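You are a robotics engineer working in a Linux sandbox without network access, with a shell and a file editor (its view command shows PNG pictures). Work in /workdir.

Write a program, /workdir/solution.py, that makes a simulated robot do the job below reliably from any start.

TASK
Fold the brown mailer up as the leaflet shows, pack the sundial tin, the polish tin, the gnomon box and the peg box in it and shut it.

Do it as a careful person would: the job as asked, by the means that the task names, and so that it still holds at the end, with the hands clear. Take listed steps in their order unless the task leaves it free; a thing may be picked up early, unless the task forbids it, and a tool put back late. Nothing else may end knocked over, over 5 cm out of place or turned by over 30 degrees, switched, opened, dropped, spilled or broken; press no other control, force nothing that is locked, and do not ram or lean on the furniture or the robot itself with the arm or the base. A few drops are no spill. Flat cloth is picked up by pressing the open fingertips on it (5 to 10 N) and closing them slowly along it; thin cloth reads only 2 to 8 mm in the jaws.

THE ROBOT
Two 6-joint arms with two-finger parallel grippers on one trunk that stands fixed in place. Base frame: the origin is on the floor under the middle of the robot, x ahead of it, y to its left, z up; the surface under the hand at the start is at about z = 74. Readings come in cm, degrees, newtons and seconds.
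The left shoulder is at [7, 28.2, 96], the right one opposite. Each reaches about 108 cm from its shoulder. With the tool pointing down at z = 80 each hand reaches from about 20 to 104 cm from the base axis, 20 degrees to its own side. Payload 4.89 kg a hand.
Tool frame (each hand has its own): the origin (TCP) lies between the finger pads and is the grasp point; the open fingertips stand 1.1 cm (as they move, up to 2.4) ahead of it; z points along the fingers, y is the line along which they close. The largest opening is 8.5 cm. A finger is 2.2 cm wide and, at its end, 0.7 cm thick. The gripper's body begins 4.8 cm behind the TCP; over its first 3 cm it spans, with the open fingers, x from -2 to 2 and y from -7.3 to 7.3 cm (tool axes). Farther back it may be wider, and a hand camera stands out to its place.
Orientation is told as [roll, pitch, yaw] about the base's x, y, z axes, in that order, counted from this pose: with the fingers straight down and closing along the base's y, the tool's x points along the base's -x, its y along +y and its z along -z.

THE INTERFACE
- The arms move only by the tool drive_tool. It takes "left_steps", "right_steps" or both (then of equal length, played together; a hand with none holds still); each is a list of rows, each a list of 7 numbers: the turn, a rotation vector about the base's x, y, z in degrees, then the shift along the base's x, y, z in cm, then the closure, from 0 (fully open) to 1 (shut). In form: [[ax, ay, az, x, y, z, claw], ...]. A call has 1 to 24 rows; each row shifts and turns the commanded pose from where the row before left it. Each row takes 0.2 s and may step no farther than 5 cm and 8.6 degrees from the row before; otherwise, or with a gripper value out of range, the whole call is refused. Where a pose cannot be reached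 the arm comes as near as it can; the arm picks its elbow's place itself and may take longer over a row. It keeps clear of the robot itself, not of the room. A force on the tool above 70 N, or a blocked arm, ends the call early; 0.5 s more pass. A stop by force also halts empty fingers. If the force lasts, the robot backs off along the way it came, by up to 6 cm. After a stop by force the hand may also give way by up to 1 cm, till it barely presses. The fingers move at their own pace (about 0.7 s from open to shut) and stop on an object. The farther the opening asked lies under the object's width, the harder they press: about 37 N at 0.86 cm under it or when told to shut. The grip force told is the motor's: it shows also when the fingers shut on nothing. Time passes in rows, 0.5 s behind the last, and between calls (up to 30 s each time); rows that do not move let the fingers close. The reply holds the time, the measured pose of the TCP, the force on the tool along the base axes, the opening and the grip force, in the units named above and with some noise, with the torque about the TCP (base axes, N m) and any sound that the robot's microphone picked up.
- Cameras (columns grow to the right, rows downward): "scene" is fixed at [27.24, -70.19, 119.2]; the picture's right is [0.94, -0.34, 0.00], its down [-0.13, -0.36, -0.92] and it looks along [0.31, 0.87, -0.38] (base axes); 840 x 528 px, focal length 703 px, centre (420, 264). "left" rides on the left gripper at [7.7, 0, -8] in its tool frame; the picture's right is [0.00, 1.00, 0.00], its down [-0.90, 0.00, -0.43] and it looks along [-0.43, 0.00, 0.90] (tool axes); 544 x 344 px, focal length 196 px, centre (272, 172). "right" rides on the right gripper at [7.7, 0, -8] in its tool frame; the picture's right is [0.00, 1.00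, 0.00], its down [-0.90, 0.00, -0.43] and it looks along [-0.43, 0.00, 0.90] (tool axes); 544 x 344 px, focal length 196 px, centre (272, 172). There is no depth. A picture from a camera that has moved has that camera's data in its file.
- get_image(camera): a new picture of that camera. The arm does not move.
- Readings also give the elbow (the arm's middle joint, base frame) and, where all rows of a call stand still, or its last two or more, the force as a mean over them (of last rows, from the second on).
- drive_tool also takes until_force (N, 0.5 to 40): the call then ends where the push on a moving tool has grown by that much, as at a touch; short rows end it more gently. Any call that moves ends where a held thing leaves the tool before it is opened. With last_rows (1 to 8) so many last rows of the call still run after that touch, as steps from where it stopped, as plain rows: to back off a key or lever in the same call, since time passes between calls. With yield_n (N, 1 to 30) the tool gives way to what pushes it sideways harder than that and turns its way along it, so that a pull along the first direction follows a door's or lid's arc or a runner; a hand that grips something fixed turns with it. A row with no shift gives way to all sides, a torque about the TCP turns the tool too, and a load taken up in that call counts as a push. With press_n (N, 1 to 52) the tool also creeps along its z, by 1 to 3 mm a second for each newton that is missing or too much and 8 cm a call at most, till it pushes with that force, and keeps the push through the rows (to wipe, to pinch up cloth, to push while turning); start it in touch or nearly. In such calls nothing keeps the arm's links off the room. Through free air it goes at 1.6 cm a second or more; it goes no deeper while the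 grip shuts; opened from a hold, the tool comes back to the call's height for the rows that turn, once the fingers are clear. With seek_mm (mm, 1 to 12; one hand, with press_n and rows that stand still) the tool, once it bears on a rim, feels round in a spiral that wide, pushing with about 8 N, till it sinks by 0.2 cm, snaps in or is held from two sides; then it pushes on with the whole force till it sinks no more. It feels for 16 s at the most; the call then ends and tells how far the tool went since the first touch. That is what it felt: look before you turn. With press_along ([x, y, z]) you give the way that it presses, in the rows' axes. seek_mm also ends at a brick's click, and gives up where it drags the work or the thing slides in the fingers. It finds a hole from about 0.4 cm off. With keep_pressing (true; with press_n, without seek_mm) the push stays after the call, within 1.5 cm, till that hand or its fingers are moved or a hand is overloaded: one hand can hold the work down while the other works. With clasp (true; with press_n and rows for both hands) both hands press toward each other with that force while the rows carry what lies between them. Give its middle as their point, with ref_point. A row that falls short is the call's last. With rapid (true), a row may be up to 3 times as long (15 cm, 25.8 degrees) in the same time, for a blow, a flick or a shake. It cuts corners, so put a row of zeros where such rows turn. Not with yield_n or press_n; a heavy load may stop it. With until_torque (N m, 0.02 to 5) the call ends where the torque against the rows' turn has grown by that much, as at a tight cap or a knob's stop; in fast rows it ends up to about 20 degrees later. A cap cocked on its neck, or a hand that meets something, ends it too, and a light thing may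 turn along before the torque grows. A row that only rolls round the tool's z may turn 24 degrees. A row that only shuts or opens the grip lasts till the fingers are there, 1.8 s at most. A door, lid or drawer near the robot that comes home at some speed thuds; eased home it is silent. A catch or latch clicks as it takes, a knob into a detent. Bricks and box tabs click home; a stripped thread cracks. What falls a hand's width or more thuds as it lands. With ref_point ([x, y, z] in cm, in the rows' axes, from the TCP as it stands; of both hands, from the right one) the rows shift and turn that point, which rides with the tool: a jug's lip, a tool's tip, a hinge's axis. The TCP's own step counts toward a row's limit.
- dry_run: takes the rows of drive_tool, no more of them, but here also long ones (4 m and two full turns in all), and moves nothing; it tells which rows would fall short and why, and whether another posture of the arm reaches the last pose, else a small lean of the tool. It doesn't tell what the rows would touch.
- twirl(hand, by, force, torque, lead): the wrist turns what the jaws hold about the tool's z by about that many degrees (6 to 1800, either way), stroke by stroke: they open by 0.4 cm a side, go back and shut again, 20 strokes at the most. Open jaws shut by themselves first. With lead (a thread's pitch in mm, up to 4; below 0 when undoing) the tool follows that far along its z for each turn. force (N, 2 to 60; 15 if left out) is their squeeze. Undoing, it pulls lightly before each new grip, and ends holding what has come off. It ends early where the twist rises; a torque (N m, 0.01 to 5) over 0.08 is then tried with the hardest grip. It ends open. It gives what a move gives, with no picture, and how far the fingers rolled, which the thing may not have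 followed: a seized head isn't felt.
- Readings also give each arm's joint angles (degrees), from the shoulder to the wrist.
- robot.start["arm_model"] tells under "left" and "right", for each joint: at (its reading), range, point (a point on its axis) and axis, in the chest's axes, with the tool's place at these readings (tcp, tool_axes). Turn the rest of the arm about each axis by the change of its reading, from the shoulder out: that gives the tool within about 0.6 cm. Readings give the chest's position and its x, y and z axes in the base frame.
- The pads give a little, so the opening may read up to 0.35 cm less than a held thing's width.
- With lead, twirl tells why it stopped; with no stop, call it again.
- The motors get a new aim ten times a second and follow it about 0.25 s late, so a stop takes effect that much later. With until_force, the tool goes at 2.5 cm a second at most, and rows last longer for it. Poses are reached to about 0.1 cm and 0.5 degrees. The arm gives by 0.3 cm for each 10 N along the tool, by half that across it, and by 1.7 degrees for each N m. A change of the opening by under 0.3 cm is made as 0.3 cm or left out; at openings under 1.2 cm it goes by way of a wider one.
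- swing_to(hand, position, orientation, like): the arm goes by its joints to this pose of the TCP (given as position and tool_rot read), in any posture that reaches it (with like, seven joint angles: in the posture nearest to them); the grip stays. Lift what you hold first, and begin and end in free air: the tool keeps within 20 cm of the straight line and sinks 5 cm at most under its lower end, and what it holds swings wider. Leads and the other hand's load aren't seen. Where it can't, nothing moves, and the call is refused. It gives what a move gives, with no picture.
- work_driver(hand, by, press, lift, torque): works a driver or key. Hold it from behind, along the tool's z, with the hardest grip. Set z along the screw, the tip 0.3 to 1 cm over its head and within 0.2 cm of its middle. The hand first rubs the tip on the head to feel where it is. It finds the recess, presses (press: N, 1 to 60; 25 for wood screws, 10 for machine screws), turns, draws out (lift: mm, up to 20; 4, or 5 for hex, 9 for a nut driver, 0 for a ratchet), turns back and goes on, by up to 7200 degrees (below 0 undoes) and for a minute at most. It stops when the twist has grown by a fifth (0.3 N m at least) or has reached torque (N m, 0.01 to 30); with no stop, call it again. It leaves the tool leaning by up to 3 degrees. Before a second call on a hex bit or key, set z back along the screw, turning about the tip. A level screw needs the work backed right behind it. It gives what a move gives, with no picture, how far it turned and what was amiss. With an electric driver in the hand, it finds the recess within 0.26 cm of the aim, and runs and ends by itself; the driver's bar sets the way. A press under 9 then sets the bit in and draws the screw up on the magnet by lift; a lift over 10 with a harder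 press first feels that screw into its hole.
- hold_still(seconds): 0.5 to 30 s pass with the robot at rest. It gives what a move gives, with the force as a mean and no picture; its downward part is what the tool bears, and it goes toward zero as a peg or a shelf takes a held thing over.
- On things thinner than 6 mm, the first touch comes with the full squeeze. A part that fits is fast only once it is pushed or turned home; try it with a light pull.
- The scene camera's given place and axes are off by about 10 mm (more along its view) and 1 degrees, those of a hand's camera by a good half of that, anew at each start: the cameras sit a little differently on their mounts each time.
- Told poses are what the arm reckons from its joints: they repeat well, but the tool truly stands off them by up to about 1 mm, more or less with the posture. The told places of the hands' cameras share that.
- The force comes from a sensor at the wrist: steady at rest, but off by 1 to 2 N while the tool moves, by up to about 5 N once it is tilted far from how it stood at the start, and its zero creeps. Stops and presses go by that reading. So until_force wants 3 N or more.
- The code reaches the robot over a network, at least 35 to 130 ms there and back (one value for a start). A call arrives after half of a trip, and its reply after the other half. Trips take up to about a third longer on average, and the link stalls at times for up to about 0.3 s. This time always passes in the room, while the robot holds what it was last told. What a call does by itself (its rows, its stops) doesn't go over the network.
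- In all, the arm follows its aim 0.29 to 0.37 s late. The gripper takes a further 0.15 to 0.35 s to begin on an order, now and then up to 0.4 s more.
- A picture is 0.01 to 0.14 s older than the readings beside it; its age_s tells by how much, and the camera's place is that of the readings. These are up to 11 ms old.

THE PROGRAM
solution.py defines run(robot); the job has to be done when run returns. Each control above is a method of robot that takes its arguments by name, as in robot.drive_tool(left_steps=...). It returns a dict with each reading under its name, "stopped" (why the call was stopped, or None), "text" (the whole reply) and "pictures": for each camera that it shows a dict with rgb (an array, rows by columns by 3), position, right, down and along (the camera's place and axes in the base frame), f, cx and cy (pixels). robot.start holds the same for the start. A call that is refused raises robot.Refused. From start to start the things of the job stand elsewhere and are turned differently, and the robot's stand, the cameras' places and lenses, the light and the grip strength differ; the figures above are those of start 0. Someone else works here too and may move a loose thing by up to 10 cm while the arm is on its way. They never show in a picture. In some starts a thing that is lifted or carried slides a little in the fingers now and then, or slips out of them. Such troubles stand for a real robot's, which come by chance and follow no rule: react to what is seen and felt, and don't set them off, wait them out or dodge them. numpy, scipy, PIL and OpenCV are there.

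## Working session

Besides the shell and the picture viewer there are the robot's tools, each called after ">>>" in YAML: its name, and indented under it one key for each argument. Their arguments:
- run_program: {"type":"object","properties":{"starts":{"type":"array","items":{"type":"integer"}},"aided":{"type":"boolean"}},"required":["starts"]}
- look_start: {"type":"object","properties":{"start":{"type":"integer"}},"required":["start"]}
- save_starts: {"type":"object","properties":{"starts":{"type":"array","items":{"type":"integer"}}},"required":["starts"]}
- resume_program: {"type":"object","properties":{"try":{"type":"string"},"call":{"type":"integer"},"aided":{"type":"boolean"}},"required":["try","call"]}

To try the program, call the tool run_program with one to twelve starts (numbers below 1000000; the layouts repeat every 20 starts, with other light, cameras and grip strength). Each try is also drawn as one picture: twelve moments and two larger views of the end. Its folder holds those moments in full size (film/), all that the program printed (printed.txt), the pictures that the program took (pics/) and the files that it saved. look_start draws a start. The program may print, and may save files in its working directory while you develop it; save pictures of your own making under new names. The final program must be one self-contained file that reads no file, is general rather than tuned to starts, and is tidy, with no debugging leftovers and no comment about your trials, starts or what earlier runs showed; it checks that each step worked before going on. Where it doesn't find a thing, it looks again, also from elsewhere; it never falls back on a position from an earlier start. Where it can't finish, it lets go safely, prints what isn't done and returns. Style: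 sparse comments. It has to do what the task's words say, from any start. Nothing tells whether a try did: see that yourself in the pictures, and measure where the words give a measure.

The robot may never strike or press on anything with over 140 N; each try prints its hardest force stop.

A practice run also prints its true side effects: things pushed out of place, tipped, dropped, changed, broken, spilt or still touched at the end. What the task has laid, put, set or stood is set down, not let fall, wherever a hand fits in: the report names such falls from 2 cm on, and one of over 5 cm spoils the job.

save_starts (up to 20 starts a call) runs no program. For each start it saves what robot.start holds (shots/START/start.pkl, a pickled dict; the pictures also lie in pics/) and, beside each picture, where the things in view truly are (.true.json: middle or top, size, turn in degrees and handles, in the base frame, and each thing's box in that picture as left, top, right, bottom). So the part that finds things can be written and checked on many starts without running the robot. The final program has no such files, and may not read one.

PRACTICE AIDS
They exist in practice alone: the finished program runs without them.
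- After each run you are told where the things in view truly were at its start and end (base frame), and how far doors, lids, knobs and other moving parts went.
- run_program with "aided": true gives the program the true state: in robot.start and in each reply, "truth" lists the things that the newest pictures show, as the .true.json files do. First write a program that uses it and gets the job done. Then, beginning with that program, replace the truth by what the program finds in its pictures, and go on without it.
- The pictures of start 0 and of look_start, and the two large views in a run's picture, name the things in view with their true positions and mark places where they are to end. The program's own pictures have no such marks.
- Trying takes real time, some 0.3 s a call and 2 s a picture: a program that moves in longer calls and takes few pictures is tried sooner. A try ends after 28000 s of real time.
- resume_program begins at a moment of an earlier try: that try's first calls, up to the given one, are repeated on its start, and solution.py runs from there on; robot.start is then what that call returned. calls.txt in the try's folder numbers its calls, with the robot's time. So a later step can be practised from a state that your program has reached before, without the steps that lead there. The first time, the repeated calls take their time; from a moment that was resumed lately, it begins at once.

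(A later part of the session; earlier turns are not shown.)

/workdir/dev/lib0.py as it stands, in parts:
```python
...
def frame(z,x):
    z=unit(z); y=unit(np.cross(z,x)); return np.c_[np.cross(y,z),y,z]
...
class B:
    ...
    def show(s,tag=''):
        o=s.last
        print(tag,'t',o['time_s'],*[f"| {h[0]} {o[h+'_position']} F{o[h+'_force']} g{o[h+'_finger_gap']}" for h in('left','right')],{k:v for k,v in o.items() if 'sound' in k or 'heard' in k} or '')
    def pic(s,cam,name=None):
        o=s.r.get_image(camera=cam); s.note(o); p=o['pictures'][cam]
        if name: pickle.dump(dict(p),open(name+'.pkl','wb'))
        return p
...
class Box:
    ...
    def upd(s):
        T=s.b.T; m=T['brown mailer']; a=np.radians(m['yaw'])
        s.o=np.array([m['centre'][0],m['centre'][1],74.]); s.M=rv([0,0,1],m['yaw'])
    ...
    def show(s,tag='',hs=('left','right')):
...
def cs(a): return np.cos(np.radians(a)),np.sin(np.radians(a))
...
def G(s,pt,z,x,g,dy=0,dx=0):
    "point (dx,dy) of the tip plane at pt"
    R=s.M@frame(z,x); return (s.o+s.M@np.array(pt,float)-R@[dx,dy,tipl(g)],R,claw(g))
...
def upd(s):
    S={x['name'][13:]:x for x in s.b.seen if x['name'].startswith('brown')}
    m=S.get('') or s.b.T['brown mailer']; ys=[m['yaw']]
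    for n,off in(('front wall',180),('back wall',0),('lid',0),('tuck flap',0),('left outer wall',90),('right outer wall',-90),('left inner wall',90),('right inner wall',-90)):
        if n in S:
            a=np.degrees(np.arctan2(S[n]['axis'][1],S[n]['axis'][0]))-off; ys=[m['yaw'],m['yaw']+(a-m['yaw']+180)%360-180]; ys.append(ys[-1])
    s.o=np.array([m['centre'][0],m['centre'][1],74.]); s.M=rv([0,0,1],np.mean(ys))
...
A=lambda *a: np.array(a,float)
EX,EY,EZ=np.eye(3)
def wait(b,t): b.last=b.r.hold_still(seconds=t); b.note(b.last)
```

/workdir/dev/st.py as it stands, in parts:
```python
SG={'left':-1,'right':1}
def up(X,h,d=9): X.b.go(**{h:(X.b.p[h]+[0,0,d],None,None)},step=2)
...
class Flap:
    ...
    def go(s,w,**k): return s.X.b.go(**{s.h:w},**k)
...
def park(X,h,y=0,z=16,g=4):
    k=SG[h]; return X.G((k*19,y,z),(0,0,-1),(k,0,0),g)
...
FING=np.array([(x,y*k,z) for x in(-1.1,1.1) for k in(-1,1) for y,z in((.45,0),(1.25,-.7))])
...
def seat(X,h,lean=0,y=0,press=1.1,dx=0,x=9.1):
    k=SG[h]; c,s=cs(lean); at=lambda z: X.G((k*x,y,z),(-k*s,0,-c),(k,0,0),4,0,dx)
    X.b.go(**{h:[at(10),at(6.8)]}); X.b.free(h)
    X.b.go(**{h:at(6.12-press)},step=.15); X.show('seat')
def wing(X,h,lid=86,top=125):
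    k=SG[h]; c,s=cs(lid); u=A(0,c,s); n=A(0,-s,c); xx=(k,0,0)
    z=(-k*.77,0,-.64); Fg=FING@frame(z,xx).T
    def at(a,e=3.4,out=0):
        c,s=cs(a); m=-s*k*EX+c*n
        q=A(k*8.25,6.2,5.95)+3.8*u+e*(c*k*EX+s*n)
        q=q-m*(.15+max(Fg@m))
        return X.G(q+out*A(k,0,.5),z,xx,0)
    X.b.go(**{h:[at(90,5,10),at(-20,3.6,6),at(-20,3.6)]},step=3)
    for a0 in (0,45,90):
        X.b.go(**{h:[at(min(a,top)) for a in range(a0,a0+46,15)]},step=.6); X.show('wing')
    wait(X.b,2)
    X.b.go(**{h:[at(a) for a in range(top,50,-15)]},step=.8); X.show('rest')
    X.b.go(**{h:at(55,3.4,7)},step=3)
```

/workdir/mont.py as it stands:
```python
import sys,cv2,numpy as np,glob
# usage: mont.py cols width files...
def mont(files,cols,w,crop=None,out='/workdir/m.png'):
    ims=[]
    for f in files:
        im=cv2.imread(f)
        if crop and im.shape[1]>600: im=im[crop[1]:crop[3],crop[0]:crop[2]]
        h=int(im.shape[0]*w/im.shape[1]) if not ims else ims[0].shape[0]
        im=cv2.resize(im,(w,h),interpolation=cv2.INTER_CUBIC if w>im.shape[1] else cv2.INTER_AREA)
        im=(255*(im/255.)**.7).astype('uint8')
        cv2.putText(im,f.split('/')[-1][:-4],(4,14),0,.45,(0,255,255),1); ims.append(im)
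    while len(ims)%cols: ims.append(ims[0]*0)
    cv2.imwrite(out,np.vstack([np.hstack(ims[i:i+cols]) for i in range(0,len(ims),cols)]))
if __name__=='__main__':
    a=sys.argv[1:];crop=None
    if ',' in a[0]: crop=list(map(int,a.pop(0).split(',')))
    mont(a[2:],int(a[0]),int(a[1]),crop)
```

>>> resume_program:
  try: "033_start18"
  call: 163
  aided: true

```text
start 18: the program ran to its end; ended at 492 s after 52 calls; force stops 0; side effects: order box left side is still touched; order box left roll is still touched; picture: runs/034_start18/film.png
truly, at the start (base frame, cm): brown mailer middle [55.9, -6.7, 74.1], turned -89.0 degrees; sundial tin middle [54.3, -35.0, 74.9], turned -158.0 degrees; brown mailer inside top [56.3, -6.7, 74.3], turned -89.0 degrees; polish tin middle [67.1, -25.7, 74.9], turned 157.0 degrees; gnomon box middle [55.2, 33.8, 74.8], turned 89.0 degrees; peg box middle [59.8, 22.7, 74.8], turned -44.0 degrees; brown mailer right wall top middle [56.1, -22.2, 74.1], turned to 0.0 degrees (shut 90.0, open 0.0); brown mailer right outer wall middle [56.1, -19.0, 74.1], turned to -0.0 degrees (shut 90.0, open 0.0); brown mailer right front ear middle [47.4, -18.4, 74.1], turned to -0.0 degrees (shut 90.0, open 0.0); brown mailer right inner wall middle [56.1, -25.4, 74.1], turned to 0.0 degrees (shut 90.0, open 0.0); brown mailer right back ear middle [64.7, -18.2, 74.1], turned to 0.0 degrees (shut 90.0, open 0.0); brown mailer front wall middle [47.1, -6.8, 74.1], turned to 0.0 degrees (shut 90.0, open 0.0); brown mailer left inner wall middle [55.7, 11.9, 74.1], turned to 0.0 degrees (shut 90.0, open 0.0); brown mailer back wall middle [64.7, -6.6, 74.1], turned to -0.0 degrees (shut 90.0, open 0.0); brown mailer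 left wall top middle [55.7, 8.8, 74.1], turned to 0.0 degrees (shut 90.0, open 0.0); brown mailer left back ear middle [64.4, 5.0, 74.1], turned to 0.0 degrees (shut 90.0, open 0.0)
truly, at the end (base frame, cm): brown mailer middle [57.2, -7.3, 74.2], turned -85.0 degrees; sundial tin middle [54.3, -35.0, 74.9], turned -158.0 degrees; brown mailer inside top [57.6, -7.3, 74.3], turned -85.0 degrees; polish tin middle [67.1, -25.7, 74.9], turned 157.0 degrees; gnomon box middle [55.2, 33.8, 74.8], turned 89.0 degrees; peg box middle [59.8, 22.7, 74.8], turned -44.0 degrees; brown mailer left wall top middle [56.4, 1.7, 80.0], turned to 90.1 degrees (shut 90.0, open 0.0); brown mailer left outer wall middle [56.4, 2.0, 77.1], turned to 89.7 degrees (shut 90.0, open 0.0); brown mailer left inner wall middle [56.4, 1.3, 77.1], turned to 89.2 degrees (shut 90.0, open 0.0); brown mailer left lid wing middle [60.5, 2.0, 85.9], turned to 70.1 degrees (shut 90.0, open 0.0); brown mailer right lid wing middle [62.1, -15.7, 85.9], turned to 72.9 degrees (shut 90.0, open 0.0); brown mailer front wall middle [51.3, -7.9, 77.0], turned to 89.4 degrees (shut 90.0, open 0.0); brown mailer lid middle [63.3, -6.8, 85.7], turned to -1.5 degrees (shut 90.0, open 0.0); brown mailer back wall middle [63.1, -6.8, 77.1], turned to 89.8 degrees (shut 90.0, open 0.0); brown mailer right wall top middle [58.0, -16.3, 80.0], turned to 90.4 degrees (shut 90.0, open 0.0); brown mailer right outer wall middle [58.1, -16.6, 77.1], turned to 89.5 degrees (shut 90.0, open 0.0)
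truly, parts that move: brown mailer right wall top turns from 90 (shut) to 0 (open) degrees: 0 at the start, 0 to 91.6 on the way, 90.4 at the end; brown mailer right outer wall turns from 90 (shut) to 0 (open) degrees: -0 at the start, -0 to 90.4 on the way, 89.5 at the end; brown mailer right front ear turns from 90 (shut) to 0 (open) degrees: -0 at the start, -0 to 90 on the way, 89.5 at the end; brown mailer right inner wall turns from 90 (shut) to 0 (open) degrees: 0 at the start, 0 to 109.3 on the way, 88.9 at the end; brown mailer right back ear turns from 90 (shut) to 0 (open) degrees: 0 at the start, 0 to 0 on the way, 0 at the end; brown mailer front wall turns from 90 (shut) to 0 (open) degrees: 0 at the start, 0 to 89.4 on the way, 89.4 at the end; brown mailer left inner wall turns from 90 (shut) to 0 (open) degrees: 0 at the start, 0 to 107.2 on the way, 89.2 at the end; brown mailer back wall turns from 90 (shut) to 0 (open) degrees: -0 at the start, -0 to 89.8 on the way, 89.8 at the end
```

```bash
cd /workdir; ./G; python mont.py 200,100,700,450 3 560 $(./L)/pics/*.png; grep -n image $(./L)/calls.txt | tail -3
```

```text
seat | r [9.06 -0.05 6.05] F[-1.5 -3.3 24.2] g4.15 {rwt: 91, riw: 90, row: 90, rfe: 90, llw: -1, liw: 4, lwt: 8, l: -1, bw: 87} (0.0, 0.0, -86.0, 0) 
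up | l [-13.5 -1.16 10.3 ] F[-0.4 0.4 0. ] g5.52 {liw: 5, lwt: 11, low: 83, lfe: 89} (0.0, 0.1, -86.0, 0) 
lean | l [-11.81 -1.11 8.54] F[-1.2 0.8 1.6] g5.52 {liw: 10, lwt: 18, low: 90} (0.0, 0.1, -86.0, 0) 
over | l [-8.42 -1.17 7.04] F[-2.1 0. 1.3] g5.64 {liw: 14, lwt: 53, lbe: 90} 
down | l [-8.25 -1.15 5.33] F[-0.7 0.2 2.7] g5.64 {lwt: 86} 
20 | l [-7.84 -1.14 5.08] F[-0.5 0.2 2.1] g4.59 {lwt: 95, liw: 11} 
35 | l [-7.86 -1.15 4.45] F[0.2 -1.4 4.3] g4.0 {lwt: 99, liw: 22} 
50 | l [-7.99 -1.14 3.69] F[0.9 0.4 3.5] g3.01 {liw: 37} 
62 | l [-8.21 -1.11 3.29] F[1.9 -0.2 3.5] g2.6 {liw: 48} 
low | l [-7.85 -1.13 1.28] F[1.1 0. 1.8] g3.6 {liw: 52} 
7 | l [-8.19 -1.17 1.12] F[5.2 0.8 -0.4] g2.64 {liw: 62, lwt: 98} (0.0, 0.1, -86.0, 0) 
7.5 | l [-8.43 -1.16 1.18] F[5.8 0.6 1.2] g2.2 {liw: 80, low: 89, lwt: 85} (0.0, 0.1, -86.0, 0) 
8 | l [-8.67 -1.16 1.22] F[5.7 -0.3 3.4] g1.71 {liw: 96, lwt: 75} 
8.4 | l [-8.93 -1.15 1.24] F[5.5 -0.2 2.8] g1.21 {liw: 107, lwt: 70} 
 TXT 431.4 heard: click, click
pinch | l [-9.03 -1.09 1.12] F[-1.9 0.1 -0.4] g0.93 {liw: 99, lwt: 81} (0.0, 0.1, -86.0, 0) 
open | l [-8.75 -1.05 1.11] F[0.3 -0.6 -0.1] g3.53 {liw: 98} 
seat | l [-8.9 -0.03 6.1 ] F[0.1 -3.2 22.7] g4.12 {lwt: 90, liw: 89, riw: 89, low: 90} (0.0, 0.2, -86.0, 0) 
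seat | r [9.45 -0.91 5.96] F[-2.2 -4.7 29. ] g4.15 {} (0.0, 0.0, -85.0, 0) 
wing | l [-11.54 4.83 9.87] F[1. 0.4 -0.2] {llw: 33, rlw: -4} (-0.0, -0.1, -85.0, 0) 
wing | l [-9.2 2.97 10.12] F[-0.9 -0.5 -0.2] {llw: 86, rlw: -5} (-0.0, -0.1, -85.0, 1) 
wing | l [-7.19 2.99 10.1 ] F[-1.2 -2.6 0.2] {llw: 127, rlw: -2} (-0.0, -0.1, -85.0, 2) 
rest | l [-10.63 3.68 10.04] F[1.4 -2.6 0.1] {llw: 70} (0.0, 0.0, -85.0, 0) 
seat | l [-9.85 -1.45 5.77] F[0.5 -4.8 28. ] g4.15 {} (0.2, -0.0, -85.0, 0) 
wing | r [11.57 4.92 9.9 ] F[-1.1 1.2 0.2] {rlw: 21, fw: 89} (0.2, -0.0, -85.0, 1) 
wing | r [9.2 3.16 9.98] F[1. 0.6 0.8] {rlw: 81, l: 6} (0.2, -0.0, -85.0, 2) 
wing | r [7.12 3.16 10.02] F[-0.3 -2.1 1.3] {rlw: 132, l: 0} (0.2, -0.0, -85.0, 2) 
rest | r [10.56 3.78 9.97] F[-2.2 -1.1 0.9] {rlw: 73, l: -2} (0.2, 0.1, -85.0, 0) 
193:193 448.0 s get_image
203:203 468.7 s get_image
215:215 491.9 s get_image
```

View /workdir/m.png

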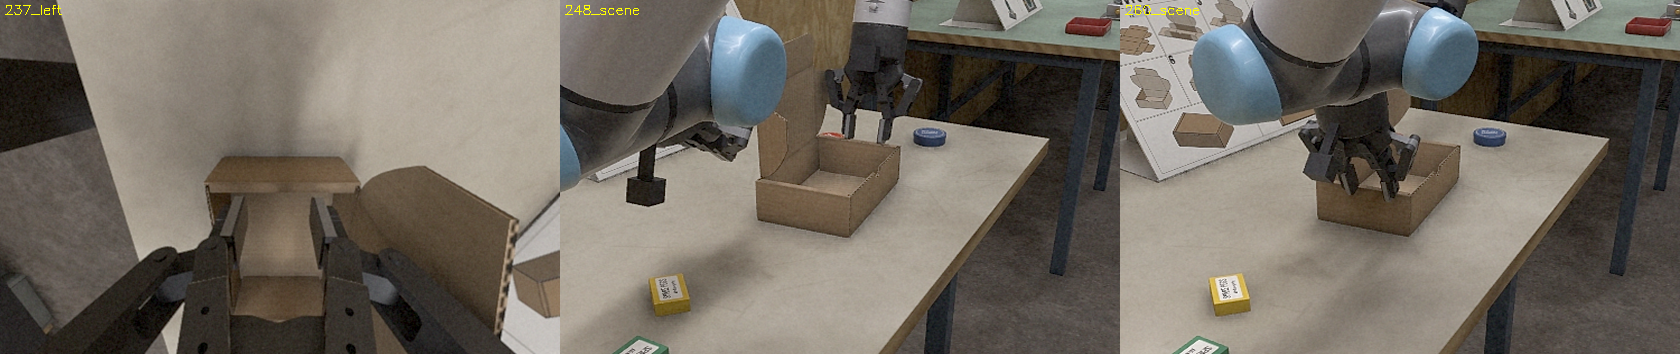

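```bash
cd /workdir; cat >> dev/st.py <<'E'
def lidpt(ph,t,s,x):
    c,n=cs(ph); c2,n2=cs(ph-t)
    return A(x,5.95-11.46*c-s*c2,5.96+11.46*n+s*n2),A(0,-c2,n2),A(0,n2,c2)
def tuck(X,h='right',x=2.5):
    k=SG[h]; go=lambda w,**kw: X.b.go(**{h:w},**kw)
    def at(ph,t,s,g):
        q,d,n=lidpt(ph,t,s,k*x); return X.G(q,-d,k*EX,g)
    go([at(92,2,9,6),at(92,2,1.6,6)],step=2)
    go([at(92,2,1.6,g) for g in (5,4,3,2,1,0,0,0)]); X.show('pinch')
    go([at(92+t/10,t,1.6,0) for t in range(8,50,6)]); X.show('tw')
    go([at(92+t/10,t,1.6,0) for t in range(50,93,6)]); X.show('tw')
    wait(X.b,2)
    go([at(92+(t-50)/5,t,1.6,0) for t in range(86,49,-6)]); X.show('back')
    go([at(92,50,1.6,2.5)]*3+[at(92,50,7,2.5)],step=1.5); X.show('free')
def shut(X,h='right',x=-0,s=2.6):
    k=SG[h]; go=lambda w,**kw: X.b.go(**{h:w},**kw)
    z=(0,.6,-.8); Fg=FING@frame(z,k*EX).T
    def at(ph,t,s=s,off=0):
        q,d,n=lidpt(ph,t,s,k*x); return X.G(q+n*(off+.15+max(-Fg@n)),z,k*EX,0)
    go([at(90,50,7,3),at(90,50,3.3,3),at(90,50,3.3,.5)],step=1.5)
    for t in (65,80,95,112):
        go([at(90-(t-50)/10,t,np.interp(t,[50,90],[3.2,s]))],step=.3); X.show(t)
    for p0 in (80,60,40):
        go([at(ph,112) for ph in range(p0,p0-20,-4)],step=.5); X.show(p0-16)
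    go([at(18,108)],step=.3); X.show(18)
    go([at(18,108,2.4,1.5),at(18,108,-2,1.5)],step=.5); X.show('off')
    top=lambda zz: X.G((k*x,-3.6,zz),z,k*EX,0)
    go([top(12),top(9.5)],step=1); X.show('top')
    for zz in (7.5,6.8,6.4,6.1,5.8):
        go(top(zz),step=.2); X.show(zz)
    wait(X.b,5)
    go(top(10),step=.5); X.show('rel'); wait(X.b,10); X.show('rel')
E
cat > dev/t2.py <<'E'
def run(robot):
    b=B(robot); X=Box(b); X.watch=('l','tf')
    b.go(right=park(X,'right',3,28))
    tuck(X); b.pic('scene'); shut(X); up(X,'left'); X.show(); b.pic('scene'); b.pic('right')
E
./R
```

```text
(no output)
```

>>> resume_program:
  try: "034_start18"
  call: 214
  aided: true

```text
start 18: the program ran to its end; ended at 563 s after 31 calls; force stops 0; side effects: none; picture: runs/035_start18/film.png
truly, at the start (base frame, cm): brown mailer middle [55.9, -6.7, 74.1], turned -89.0 degrees; sundial tin middle [54.3, -35.0, 74.9], turned -158.0 degrees; brown mailer inside top [56.3, -6.7, 74.3], turned -89.0 degrees; polish tin middle [67.1, -25.7, 74.9], turned 157.0 degrees; gnomon box middle [55.2, 33.8, 74.8], turned 89.0 degrees; peg box middle [59.8, 22.7, 74.8], turned -44.0 degrees; brown mailer right wall top middle [56.1, -22.2, 74.1], turned to 0.0 degrees (shut 90.0, open 0.0); brown mailer right outer wall middle [56.1, -19.0, 74.1], turned to -0.0 degrees (shut 90.0, open 0.0); brown mailer right front ear middle [47.4, -18.4, 74.1], turned to -0.0 degrees (shut 90.0, open 0.0); brown mailer right inner wall middle [56.1, -25.4, 74.1], turned to 0.0 degrees (shut 90.0, open 0.0); brown mailer right back ear middle [64.7, -18.2, 74.1], turned to 0.0 degrees (shut 90.0, open 0.0); brown mailer front wall middle [47.1, -6.8, 74.1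], turned to 0.0 degrees (shut 90.0, open 0.0); brown mailer left inner wall middle [55.7, 11.9, 74.1], turned to 0.0 degrees (shut 90.0, open 0.0); brown mailer back wall middle [64.7, -6.6, 74.1], turned to -0.0 degrees (shut 90.0, open 0.0); brown mailer left wall top middle [55.7, 8.8, 74.1], turned to 0.0 degrees (shut 90.0, open 0.0); brown mailer left back ear middle [64.4, 5.0, 74.1], turned to 0.0 degrees (shut 90.0, open 0.0)
truly, at the end (base frame, cm): brown mailer middle [57.6, -7.7, 74.1], turned -86.0 degrees; sundial tin middle [54.3, -35.0, 74.9], turned -158.0 degrees; brown mailer inside top [58.0, -7.7, 74.3], turned -86.0 degrees; gnomon box middle [55.2, 33.8, 74.8], turned 89.0 degrees; peg box middle [59.8, 22.7, 74.8], turned -44.0 degrees; brown mailer left lid wing middle [60.4, 1.4, 85.7], turned to 70.2 degrees (shut 90.0, open 0.0); brown mailer front wall middle [51.7, -8.1, 77.0], turned to 89.5 degrees (shut 90.0, open 0.0); brown mailer left wall top middle [57.0, 1.3, 80.0], turned to 90.2 degrees (shut 90.0, open 0.0); brown mailer tuck flap middle [60.4, -7.5, 92.5], turned to 60.9 degrees (shut 90.0, open 0.0); brown mailer lid middle [63.0, -7.3, 85.7], turned to 3.2 degrees (shut 90.0, open 0.0); brown mailer right wall top middle [58.2, -16.7, 80.0], turned to 90.4 degrees (shut 90.0, open 0.0); brown mailer left front ear middle [53.7, 1.1, 76.9], turned to 89.5 degrees (shut 90.0, open 0.0); brown mailer right lid wing middle [61.6, -16.3, 85.7], turned to 72.7 degrees (shut 90.0, open 0.0); brown mailer left outer wall middle [57.0, 1.6, 77.1], turned to 89.5 degrees (shut 90.0, open 0.0); brown mailer left inner wall middle [57.0, 0.9, 77.1], turned to 89.1 degrees (shut 90.0, open 0.0); brown mailer right front ear middle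 [54.9, -16.9, 76.9], turned to 89.5 degrees (shut 90.0, open 0.0)
truly, parts that move: brown mailer right wall top turns from 90 (shut) to 0 (open) degrees: 0 at the start, 0 to 91.6 on the way, 90.4 at the end; brown mailer right outer wall turns from 90 (shut) to 0 (open) degrees: -0 at the start, -0 to 90.4 on the way, 89.5 at the end; brown mailer right front ear turns from 90 (shut) to 0 (open) degrees: -0 at the start, -0 to 90 on the way, 89.5 at the end; brown mailer right inner wall turns from 90 (shut) to 0 (open) degrees: 0 at the start, 0 to 91.6 on the way, 88.9 at the end; brown mailer right back ear turns from 90 (shut) to 0 (open) degrees: 0 at the start, 0 to 0 on the way, 0 at the end; brown mailer front wall turns from 90 (shut) to 0 (open) degrees: 0 at the start, 0 to 89.5 on the way, 89.5 at the end; brown mailer left inner wall turns from 90 (shut) to 0 (open) degrees: 0 at the start, 0 to 107.2 on the way, 89.1 at the end; brown mailer back wall turns from 90 (shut) to 0 (open) degrees: -0 at the start, -0 to 91.3 on the way, 90.7 at the end
```

```bash
cd /workdir; ./G; python mont.py 200,100,700,450 3 560 $(./L)/pics/*.png; grep -n image $(./L)/calls.txt | tail -3
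```

```text
pinch | r [2.47 6.35 18.98] F[-0.6 -0.2 -1.4] g0.28 {lwt: 90, low: 90, liw: 89, lfe: 90, lbe: 90, llw: 70, l: -2, rlw: 73, fw: 90, bw: 90} (0.0, 0.0, -85.0, 0) 
tw | r [2.43 6.18 18.61] F[1.4 -0.4 -1.5] g0.28 {l: -4, bw: 88} 
tw | r [2.41 6.56 17.48] F[-0. -0.2 -1. ] g0.28 {l: -7} (0.0, 0.1, -84.0, 0) 
back | r [2.48 5.08 18.49] F[0.5 0.9 0.9] g0.28 {l: -1, bw: 89} (0.0, 0.1, -85.0, 0) 
free | r [2.44 1.11 22. ] F[0.2 2. -1.2] g2.48 {l: -1} 
65 | r [-0.04 3.25 19.47] F[0.6 1.4 0.2] {l: 3, bw: 90} (0.0, 0.1, -85.0, 0) 
80 | r [-0.02 2.67 18.4 ] F[0.1 0.8 1.8] {l: 5} 
95 | r [-0.03 2.37 17.49] F[0.5 -0.4 3.2] {l: 6} 
112 | r [-0.04 2.27 16.6 ] F[1. -0.1 4.1] {l: 7} 
64 | r [-0.06 -1.02 14.63] F[0.5 0.7 2.4] {l: 18, bw: 91} 
44 | r [-0.03 -3.66 11.69] F[0.4 0.7 -0.9] {l: 3, rwt: 90} 
24 | r [0.03 -5.36 8.08] F[0.3 0.6 -1.3] {rfe: 90, l: 3} (0.0, 0.1, -85.0, 0) 
18 | r [-0.03 -5.7 6.99] F[0.6 0.9 -1.2] {riw: 89} 
off | r [0.01 -7.21 11.54] F[0.8 0.8 -1.5] {l: 3} 
top | r [-0. -3.71 9.52] F[-0. 1.1 -0.9] {l: 3} 
7.5 | r [-0.09 -3.63 7.53] F[0.6 0.6 -1. ] {l: 3} 
6.8 | r [-0.01 -3.62 6.92] F[0.5 1. -0.6] {l: 3} 
6.4 | r [0.01 -3.62 6.44] F[0.3 1. -0.9] {l: 3} 
6.1 | r [-0.01 -3.59 6.21] F[0.9 0.4 -1.2] {l: 3} 
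5.8 | r [-0.05 -3.66 5.87] F[0.4 0.5 -1.1] {} 
rel | r [-0.06 -3.6 10.09] F[1.3 0.9 -0.9] {l: 3} (0.0, 0.1, -85.0, 0) 
rel | r [-0.06 -3.61 10.07] F[0.8 1.2 -1.2] {l: 3} (0.0, 0.1, -85.0, 0) 
resync left [-0.11 0.06 -1.2 ]
 | l [-10.13 -1.58 13.54] F[1. -1.4 -0.3] g4.0 {l: 3} (0.4, 0.4, -86.0, 0) 
223:223 511.6 s get_image
244:244 562.9 s get_image
245:245 563.0 s get_image
```

View /workdir/m.png

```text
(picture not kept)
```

```bash
cd /workdir; python - <<'E'
s=open('dev/st.py').read()
s=s[:s.index("def shut(")]+'''def shut(X,h='right',x=1):
    k=SG[h]; go=lambda w,**kw: X.b.go(**{h:w},**kw)
    def onlid(ph,sl,off=0):
        q,d,n=lidpt(ph,0,-sl,k*x); return q+n*(.15+off)
    def rear(q,lean,g):
        c,s=cs(lean); z=(0,-s,-c); return X.G(q,z,k*EX,g,np.sign(frame(z,k*EX)[1,1])*g/2)
    def vee(ph,t,sl=4,st=2.8,off=0):
        q=onlid(ph,sl); p,d,n=lidpt(ph,t,st,k*x); v=p+n*(.15+off)-q
        return rear(q,np.degrees(np.arctan2(v[2],-v[1])),np.linalg.norm(v))
    go([rear(onlid(90,-7,1.5),0,8.4),rear(onlid(90,2,1.5),0,8.4)],step=2)
    for p0 in (88,70,52):
        go([rear(onlid(p,2),np.interp(p,[35,60],[15,0]),8.4) for p in range(p0,p0-18,-3)],step=.6); X.show(p0-15)
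    go([vee(35,40,4,3.2,.5)]*2,step=.5); X.show('vee')
    for t0 in (50,82):
        go([vee(35,t) for t in range(t0,t0+33,4) for _ in (0,1)]); X.show(t0+32)
    go([vee(p,114) for p in range(34,22,-1)]); X.show(23); X.b.pic(h)
    go([vee(p,90+p) for p in range(22,16,-1)]); X.show(17)
    go([rear(onlid(17,4),l,g) for l,g in((-20,4.9),(-14,5.5),(-8,6),(-2,7),(3,8))]); X.show('open')
    for p in (10,4,2,0,-1):
        go(rear(onlid(p,2.5),3,8),step=.2); X.show(p)
    wait(X.b,10)
    go(rear(onlid(0,2.5,6),3,8),step=.5); X.show('rel'); wait(X.b,10); X.show('rel')
'''
open('dev/st.py','w').write(s)
E
cat > dev/t2.py <<'E'
def run(robot):
    b=B(robot); X=Box(b); X.watch=('l','tf')
    shut(X); up(X,'left'); X.show(); b.pic('scene'); b.pic('right')
E
./R
```

```text
(no output)
```

>>> resume_program:
  try: "035_start18"
  call: 222
  aided: true

```text
start 18: the program crashed; ended at 547 s after 16 calls; force stops 1, the hardest at 74 N; side effects: order box lid is still touched; order box flap is still touched; order box left side is still touched; order box left roll is still touched; picture: runs/036_start18/film.png
truly, at the start (base frame, cm): brown mailer middle [55.9, -6.7, 74.1], turned -89.0 degrees; sundial tin middle [54.3, -35.0, 74.9], turned -158.0 degrees; brown mailer inside top [56.3, -6.7, 74.3], turned -89.0 degrees; polish tin middle [67.1, -25.7, 74.9], turned 157.0 degrees; gnomon box middle [55.2, 33.8, 74.8], turned 89.0 degrees; peg box middle [59.8, 22.7, 74.8], turned -44.0 degrees; brown mailer right wall top middle [56.1, -22.2, 74.1], turned to 0.0 degrees (shut 90.0, open 0.0); brown mailer right outer wall middle [56.1, -19.0, 74.1], turned to -0.0 degrees (shut 90.0, open 0.0); brown mailer right front ear middle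 [47.4, -18.4, 74.1], turned to -0.0 degrees (shut 90.0, open 0.0); brown mailer right inner wall middle [56.1, -25.4, 74.1], turned to 0.0 degrees (shut 90.0, open 0.0); brown mailer right back ear middle [64.7, -18.2, 74.1], turned to 0.0 degrees (shut 90.0, open 0.0); brown mailer front wall middle [47.1, -6.8, 74.1], turned to 0.0 degrees (shut 90.0, open 0.0); brown mailer left inner wall middle [55.7, 11.9, 74.1], turned to 0.0 degrees (shut 90.0, open 0.0); brown mailer back wall middle [64.7, -6.6, 74.1], turned to -0.0 degrees (shut 90.0, open 0.0); brown mailer left wall top middle [55.7, 8.8, 74.1], turned to 0.0 degrees (shut 90.0, open 0.0); brown mailer left back ear middle [64.4, 5.0, 74.1], turned to 0.0 degrees (shut 90.0, open 0.0)
truly, at the end (base frame, cm): brown mailer middle [52.1, -8.1, 74.2], turned -99.0 degrees; sundial tin middle [54.3, -35.0, 74.9], turned -158.0 degrees; gnomon box middle [55.2, 33.8, 74.8], turned 89.0 degrees; peg box middle [59.8, 22.7, 74.8], turned -44.0 degrees; brown mailer left wall top middle [53.6, 0.8, 79.9], turned to 95.0 degrees (shut 90.0, open 0.0); brown mailer lid middle [55.2, -8.6, 85.0], turned to 26.4 degrees (shut 90.0, open 0.0); brown mailer left lid wing middle [55.0, 0.8, 84.3], turned to 62.2 degrees (shut 90.0, open 0.0); brown mailer tuck flap middle [50.3, -7.8, 88.9], turned to 89.3 degrees (shut 90.0, open 0.0); brown mailer left outer wall middle [53.6, 1.1, 77.1], turned to 89.5 degrees (shut 90.0, open 0.0); brown mailer right lid wing middle [52.0, -17.4, 84.3], turned to 62.3 degrees (shut 90.0, open 0.0); brown mailer right wall top middle [50.7, -17.0, 79.9], turned to 95.1 degrees (shut 90.0, open 0.0); brown mailer front wall middle [46.3, -7.2, 77.0], turned to 89.5 degrees (shut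 90.0, open 0.0); brown mailer back wall middle [57.9, -9.0, 77.1], turned to 91.3 degrees (shut 90.0, open 0.0); brown mailer right inner wall middle [50.8, -16.7, 77.0], turned to 84.8 degrees (shut 90.0, open 0.0); brown mailer right outer wall middle [50.7, -17.3, 77.1], turned to 89.5 degrees (shut 90.0, open 0.0); brown mailer right front ear middle [47.4, -16.5, 76.9], turned to 89.5 degrees (shut 90.0, open 0.0)
truly, parts that move: brown mailer right wall top turns from 90 (shut) to 0 (open) degrees: 0 at the start, 0 to 95.9 on the way, 95.1 at the end; brown mailer right outer wall turns from 90 (shut) to 0 (open) degrees: -0 at the start, -0 to 89.6 on the way, 89.5 at the end; brown mailer right front ear turns from 90 (shut) to 0 (open) degrees: -0 at the start, -0 to 89.5 on the way, 89.5 at the end; brown mailer right inner wall turns from 90 (shut) to 0 (open) degrees: 0 at the start, 0 to 88.9 on the way, 84.8 at the end; brown mailer right back ear turns from 90 (shut) to 0 (open) degrees: 0 at the start, 0 to 0 on the way, 0 at the end; brown mailer front wall turns from 90 (shut) to 0 (open) degrees: 0 at the start, 0 to 89.5 on the way, 89.5 at the end; brown mailer left inner wall turns from 90 (shut) to 0 (open) degrees: 0 at the start, 0 to 89.2 on the way, 85.8 at the end; brown mailer back wall turns from 90 (shut) to 0 (open) degrees: -0 at the start, -0 to 91.4 on the way, 91.3 at the end
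Traceback (most recent call last):
  File "solution.py", line 301, in run
    shut(X); up(X,'left'); X.show(); b.pic('scene'); b.pic('right')
    ~~~~^^^
  File "solution.py", line 296, in shut
    go(rear(onlid(p,2.5),3,8),step=.2); X.show(p)
    ~~^^^^^^^^^^^^^^^^^^^^^^^^^^^^^^^^
  File "solution.py", line 278, in <lambda>
    k=SG[h]; go=lambda w,**kw: X.b.go(**{h:w},**kw)
                               ~~~~~~^^^^^^^^^^^^^^
  File "solution.py", line 52, in go
    if not st or 'limit' in st: raise SystemError('stop')
                                ^^^^^^^^^^^^^^^^^^^^^^^^^
SystemError: stop
```

```bash
cd /workdir; ./G; python mont.py 200,100,700,450 3 560 $(./L)/pics/*.png; grep -n image $(./L)/calls.txt | tail -3
```

```text
73 | r [1. -0.86 15.16] F[-0.2 2.2 -0.1] g8.4 {lwt: 90, low: 90, llw: 70, liw: 89, lfe: 90, l: 14, rlw: 73, fw: 90, rwt: 90, bw: 91, riw: 89, row: 90} (0.0, 0.0, -85.0, 0) 
55 | r [1.09 -3.23 14.41] F[2.3 6.8 4.3] g8.49 {lwt: 95, llw: 74, liw: 86, l: 27, rwt: 93, riw: 86, rfe: 90} (0.1, -0.2, -86.0, 0) 
37 | r [0.89 -5.18 13.66] F[-1.4 1.9 16.4] g8.77 {llw: 70, l: 25, rlw: 72} (0.7, -3.9, -105.0, 0) 
vee | r [1.5 -2.39 13.6 ] F[17.1 4.1 36. ] g8.28 {lwt: 94, l: 7} (0.4, -3.8, -104.0, 0) 
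82 | r [1.04 -2.47 11.43] F[0.2 1.4 13.7] g6.91 {l: 4} (-0.3, -5.1, -103.0, 0) 
114 | r [1.04 -2. 10.94] F[0.1 0.8 7.9] g6.67 {l: 7} (-0.2, -5.0, -101.0, 0) 
23 | r [0.72 -2.68 10.05] F[-8.3 0.7 26.5] g6.45 {l: 20} 
17 | r [0.73 -3.14 9.42] F[-7.7 -3.4 34.7] g6.23 {l: 30, lwt: 95, llw: 69, tf: 115, bw: 89, rwt: 95} (0.0, -4.8, -99.0, 0) 
open | r [1.05 -4.61 10.47] F[6.2 -2.6 39.4] g8.31 {l: 24, tf: 85, rwt: 94} (0.3, -4.5, -97.0, 0) 
10 | r [0.94 -5.67 10.06] F[-1.9 16.9 38.9] g8.49 {llw: 66, l: 28, tf: 83, rlw: 69, rwt: 95, bw: 91, riw: 85} (0.3, -5.0, -99.0, 0) 
4 | r [0.92 -5.72 9.96] F[-1. 12.7 58.6] g8.49 {lwt: 96, llw: 63, l: 29, tf: 83, rlw: 66} (0.3, -5.0, -98.0, 0) 
2 | r [0.92 -5.7 9.91] F[0. 10.7 64.8] g8.43 {llw: 62, l: 29, tf: 84, rlw: 63} 
 TXT 546.9 stops so far: 1, the hardest at 74 N
STOP stopped in row 2 (right hand): the force on the tool passed its limit at 74 []
193:193 448.0 s get_image
203:203 468.7 s get_image
232:232 535.8 s get_image
```

View /workdir/m.png

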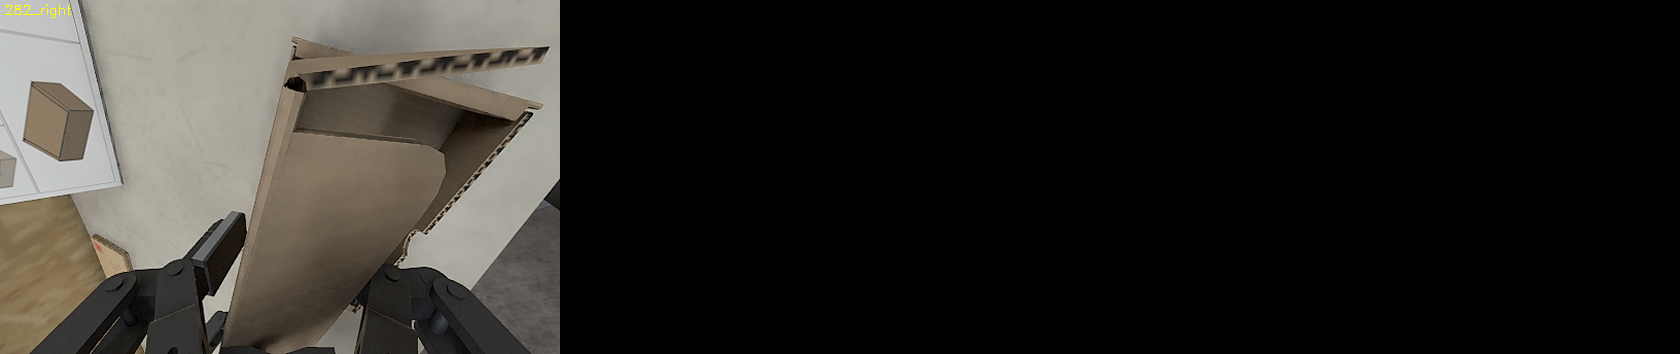

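```bash
cd /workdir; python - <<'E'
s=open('dev/st.py').read()
s=s.replace("""    z=(-k*.77,0,-.64); Fg=FING@frame(z,xx).T
    def at(a,e=3.4,out=0):
""","""    def at(a,e=3.4,out=0):
        z=(-k*.77,np.interp(a,[70,150],[0,.4]),-.64); Fg=FING@frame(z,xx).T
""")
s=s.replace("def wing(X,h,lid=86,top=125)","def wing(X,h,lid=88,top=158)").replace("A(k*8.25,6.2,5.95)+3.8*u","A(k*8.25,5.95,5.95)+3.8*u")
s=s.replace("""    for a0 in (0,45,90):
        X.b.go(**{h:[at(min(a,top)) for a in range(a0,a0+46,15)]},step=.6); X.show('wing')""","""    for a0 in (0,60,120):
        X.b.go(**{h:[at(min(a,top)) for a in range(a0,a0+46,15)]},step=.6); X.show('wing')""")
s=s.replace("""range(top,50,-15)]},step=.8); X.show('rest')
    X.b.go(**{h:at(55,3.4,7)},step=3)""","""range(top,70,-15)]},step=.8); X.show('rest')
    X.b.go(**{h:at(70,3.4,7)},step=3)""")
open('dev/st.py','w').write(s)
E
cat > dev/t2.py <<'E'
def run(robot):
    b=B(robot); X=Box(b)
    seat(X,'right',15,-1,1.4,0,9.47)
    wing(X,'left')
    up(X,'right',4); X.upd(); seat(X,'left',20,-1.5,1.4,-.5,9.47)
    wing(X,'right'); X.watch=('l','tf')
    b.go(right=park(X,'right',3,28))
    tuck(X); b.pic('scene')
    shut(X); up(X,'left'); X.show(); b.pic('scene'); b.pic('right')
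E
./R
```

```text
(no output)
```

>>> resume_program:
  try: "034_start18"
  call: 192
  aided: true

```text
start 18: the program ran to its end; ended at 575 s after 52 calls; force stops 0; side effects: none; picture: runs/037_start18/film.png
truly, at the start (base frame, cm): brown mailer middle [55.9, -6.7, 74.1], turned -89.0 degrees; sundial tin middle [54.3, -35.0, 74.9], turned -158.0 degrees; brown mailer inside top [56.3, -6.7, 74.3], turned -89.0 degrees; polish tin middle [67.1, -25.7, 74.9], turned 157.0 degrees; gnomon box middle [55.2, 33.8, 74.8], turned 89.0 degrees; peg box middle [59.8, 22.7, 74.8], turned -44.0 degrees; brown mailer right wall top middle [56.1, -22.2, 74.1], turned to 0.0 degrees (shut 90.0, open 0.0); brown mailer right outer wall middle [56.1, -19.0, 74.1], turned to -0.0 degrees (shut 90.0, open 0.0); brown mailer right front ear middle [47.4, -18.4, 74.1], turned to -0.0 degrees (shut 90.0, open 0.0); brown mailer right inner wall middle [56.1, -25.4, 74.1], turned to 0.0 degrees (shut 90.0, open 0.0); brown mailer right back ear middle [64.7, -18.2, 74.1], turned to 0.0 degrees (shut 90.0, open 0.0); brown mailer front wall middle [47.1, -6.8, 74.1], turned to 0.0 degrees (shut 90.0, open 0.0); brown mailer left inner wall middle [55.7, 11.9, 74.1], turned to 0.0 degrees (shut 90.0, open 0.0); brown mailer back wall middle [64.7, -6.6, 74.1], turned to -0.0 degrees (shut 90.0, open 0.0); brown mailer left wall top middle [55.7, 8.8, 74.1], turned to 0.0 degrees (shut 90.0, open 0.0); brown mailer left back ear middle [64.4, 5.0, 74.1], turned to 0.0 degrees (shut 90.0, open 0.0)
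truly, at the end (base frame, cm): brown mailer middle [56.9, -7.2, 74.2], turned -87.0 degrees; sundial tin middle [54.3, -35.0, 74.9], turned -158.0 degrees; brown mailer inside top [57.3, -7.2, 74.3], turned -87.0 degrees; gnomon box middle [55.2, 33.8, 74.8], turned 89.0 degrees; peg box middle [59.8, 22.7, 74.8], turned -44.0 degrees; brown mailer left wall top middle [56.5, 1.8, 79.9], turned to 94.9 degrees (shut 90.0, open 0.0); brown mailer lid middle [57.0, -7.2, 79.8], turned to 90.2 degrees (shut 90.0, open 0.0); brown mailer tuck flap middle [51.3, -7.5, 77.1], turned to 89.4 degrees (shut 90.0, open 0.0); brown mailer front wall middle [51.0, -7.5, 77.0], turned to 89.2 degrees (shut 90.0, open 0.0); brown mailer left lid wing middle [56.5, 1.0, 77.7], turned to 87.8 degrees (shut 90.0, open 0.0); brown mailer left outer wall middle [56.5, 2.1, 77.1], turned to 89.6 degrees (shut 90.0, open 0.0); brown mailer left inner wall middle [56.5, 1.5, 77.0], turned to 85.4 degrees (shut 90.0, open 0.0); brown mailer left front ear middle [53.2, 1.6, 77.0], turned to 89.5 degrees (shut 90.0, open 0.0); brown mailer right wall top middle [57.4, -16.2, 79.9], turned to 93.7 degrees (shut 90.0, open 0.0); brown mailer left back ear middle [59.7, 1.9, 76.9], turned to 89.5 degrees (shut 90.0, open 0.0); brown mailer right lid wing middle [57.3, -15.5, 77.7], turned to 88.9 degrees (shut 90.0, open 0.0)
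truly, parts that move: brown mailer right wall top turns from 90 (shut) to 0 (open) degrees: 0 at the start, 0 to 95 on the way, 93.7 at the end; brown mailer right outer wall turns from 90 (shut) to 0 (open) degrees: -0 at the start, -0 to 90.4 on the way, 89.5 at the end; brown mailer right front ear turns from 90 (shut) to 0 (open) degrees: -0 at the start, -0 to 90 on the way, 89.5 at the end; brown mailer right inner wall turns from 90 (shut) to 0 (open) degrees: 0 at the start, 0 to 91.6 on the way, 88.9 at the end; brown mailer right back ear turns from 90 (shut) to 0 (open) degrees: 0 at the start, 0 to 0 on the way, 0 at the end; brown mailer front wall turns from 90 (shut) to 0 (open) degrees: 0 at the start, 0 to 89.5 on the way, 89.2 at the end; brown mailer left inner wall turns from 90 (shut) to 0 (open) degrees: 0 at the start, 0 to 107.2 on the way, 85.4 at the end; brown mailer back wall turns from 90 (shut) to 0 (open) degrees: -0 at the start, -0 to 89.3 on the way, 89.3 at the end
```

```bash
cd /workdir; ./G; python mont.py 200,100,700,450 2 560 $(./L)/pics/*.png; grep -n image $(./L)/calls.txt | tail -4
```

```text
seat | r [9.48 -0.96 5.95] F[-1.9 -4.8 28.8] g4.15 {rwt: 90, row: 90, riw: 89, lwt: 90, rfe: 90, llw: -1, liw: 89, low: 90, lfe: 90} (-0.1, 0.0, -85.0, 0) 
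wing | l [-11.5 4.49 9.92] F[0.5 0.5 -0.6] {llw: 37, rlw: -4, lbe: 90} (-0.1, -0.1, -85.0, 0) 
wing | l [-8.33 2.48 10.07] F[-1.6 -2.2 0.5] {llw: 103} (-0.1, -0.1, -85.0, 1) 
wing | l [-5.44 4.04 9.97] F[-2. -4.4 0.8] {llw: 151, l: -2, rlw: -2} (-0.1, 0.0, -85.0, 1) 
rest | l [-9.62 2.77 10. ] F[1.1 -2.2 -0.3] {llw: 84} (-0.1, 0.0, -85.0, 0) 
seat | l [-9.9 -1.53 5.83] F[0.6 -4.5 27.5] g4.12 {} (0.0, 0.0, -85.0, 0) 
wing | r [11.58 4.59 9.89] F[-1. 0.8 0.1] {rlw: 24} (0.1, -0.0, -86.0, 1) 
wing | r [8.33 2.59 9.92] F[2. -0.1 0.9] {rlw: 102} (0.1, -0.0, -86.0, 2) 
wing | r [5.47 3.99 9.87] F[0.7 -2.6 0.4] {rlw: 150} (0.1, -0.0, -85.0, 1) 
rest | r [9.59 2.72 9.95] F[-2.5 -1.2 1.3] {rlw: 84} (0.1, 0.1, -85.0, 0) 
pinch | r [2.48 6.36 18.89] F[-0.1 0.5 -0.9] g0.28 {l: -1, fw: 90, bw: 89} 
tw | r [2.5 6.2 18.55] F[-0.4 0. -0.9] g0.28 {l: -4} 
tw | r [2.46 6.53 17.45] F[-3.5 0.5 1. ] g0.28 {l: -6, bw: 87} (0.0, 0.2, -85.0, 0) 
back | r [2.49 5.14 18.42] F[-2. 1.9 1.7] g0.28 {l: -1, bw: 89} 
free | r [2.49 1.16 21.92] F[0.4 1.4 -0.7] g2.48 {l: -1} (0.0, 0.2, -85.0, 0) 
73 | r [1.04 -0.83 14.91] F[-0.5 2.3 0.3] g8.4 {l: 15} (0.0, 0.2, -85.0, 0) 
55 | r [1.04 -3.41 13.98] F[0.1 3.8 1.9] g8.43 {l: 32} 
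37 | r [1. -5.53 12.74] F[0.1 1.3 1.8] g8.4 {llw: 88, lwt: 95, liw: 85, l: 49, rlw: 88, rwt: 95} (0.2, -0.2, -87.0, 0) 
vee | r [0.97 -3.32 11.58] F[-0.9 0.9 1.7] g7.13 {l: 51} (0.2, -0.2, -87.0, 0) 
82 | r [1.01 -2.79 10.47] F[0.3 -3.5 2.8] g5.49 {l: 54} 
114 | r [1.07 -2.19 10.07] F[1.7 -4.5 2.5] g4.09 {l: 56, rwt: 94} 
23 | r [1. -2.82 8.33] F[-1.4 -3.4 1.6] g4.12 {l: 66} 
17 | r [0.98 -3.15 7.42] F[-1.5 -2. 2.7] g4.53 {tf: 110, l: 71} 
open | r [1.01 -5.05 8.53] F[-1. 1.4 2.9] g8.03 {tf: 102, l: 70} 
10 | r [1.13 -6.8 7.8 ] F[0.1 1.6 2. ] g8.03 {tf: 99, l: 78} 
4 | r [1.1 -6.93 6.84] F[0.2 0.4 1.5] g8.0 {tf: 95, l: 84} 
2 | r [1.11 -6.96 6.59] F[0.6 0.7 1.9] g8.03 {tf: 93, l: 86} 
0 | r [1.09 -6.96 6.27] F[0.4 0.9 1.8] g8.03 {tf: 91, l: 89} 
-1 | r [1.1 -6.97 6.06] F[-0.3 1.2 1.9] g8.03 {tf: 89, l: 90} 
rel | r [1.04 -6.99 12.14] F[0.7 0.3 -0.7] g8.0 {l: 90, tf: 89} (0.2, -0.2, -87.0, 0) 
rel | r [1.05 -7. 12.11] F[0.1 -0.1 -0.5] g8.0 {l: 90, tf: 89} 
 | l [-9.97 -1.51 13.55] F[0.8 -1.2 -0.1] g4.0 {l: 90, tf: 89} 
221:221 514.3 s get_image
230:230 537.1 s get_image
243:243 575.3 s get_image
244:244 575.4 s get_image
```

View /workdir/m.png

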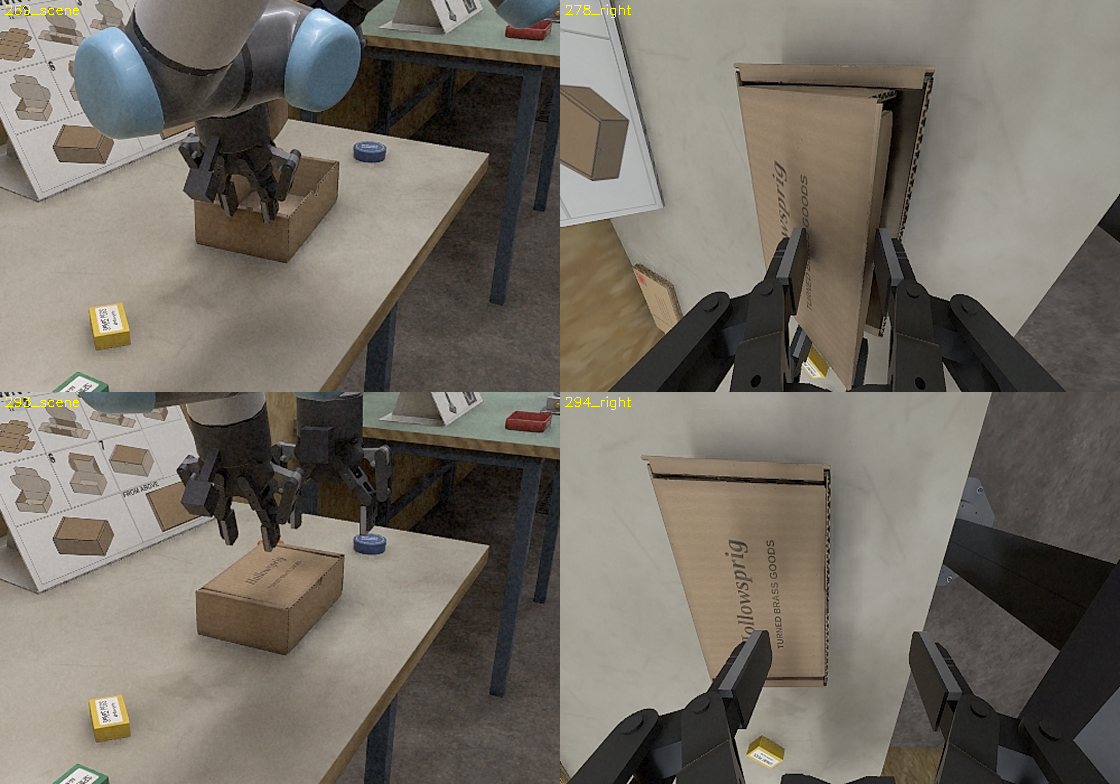

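```bash
cd /workdir; cp dev/st.py dev/st_aided_ok.py
python mont.py 5 340 $(for i in $(seq 0 19); do echo shots/$i/pics/000_right.png; done)
```

```text
(no output)
```

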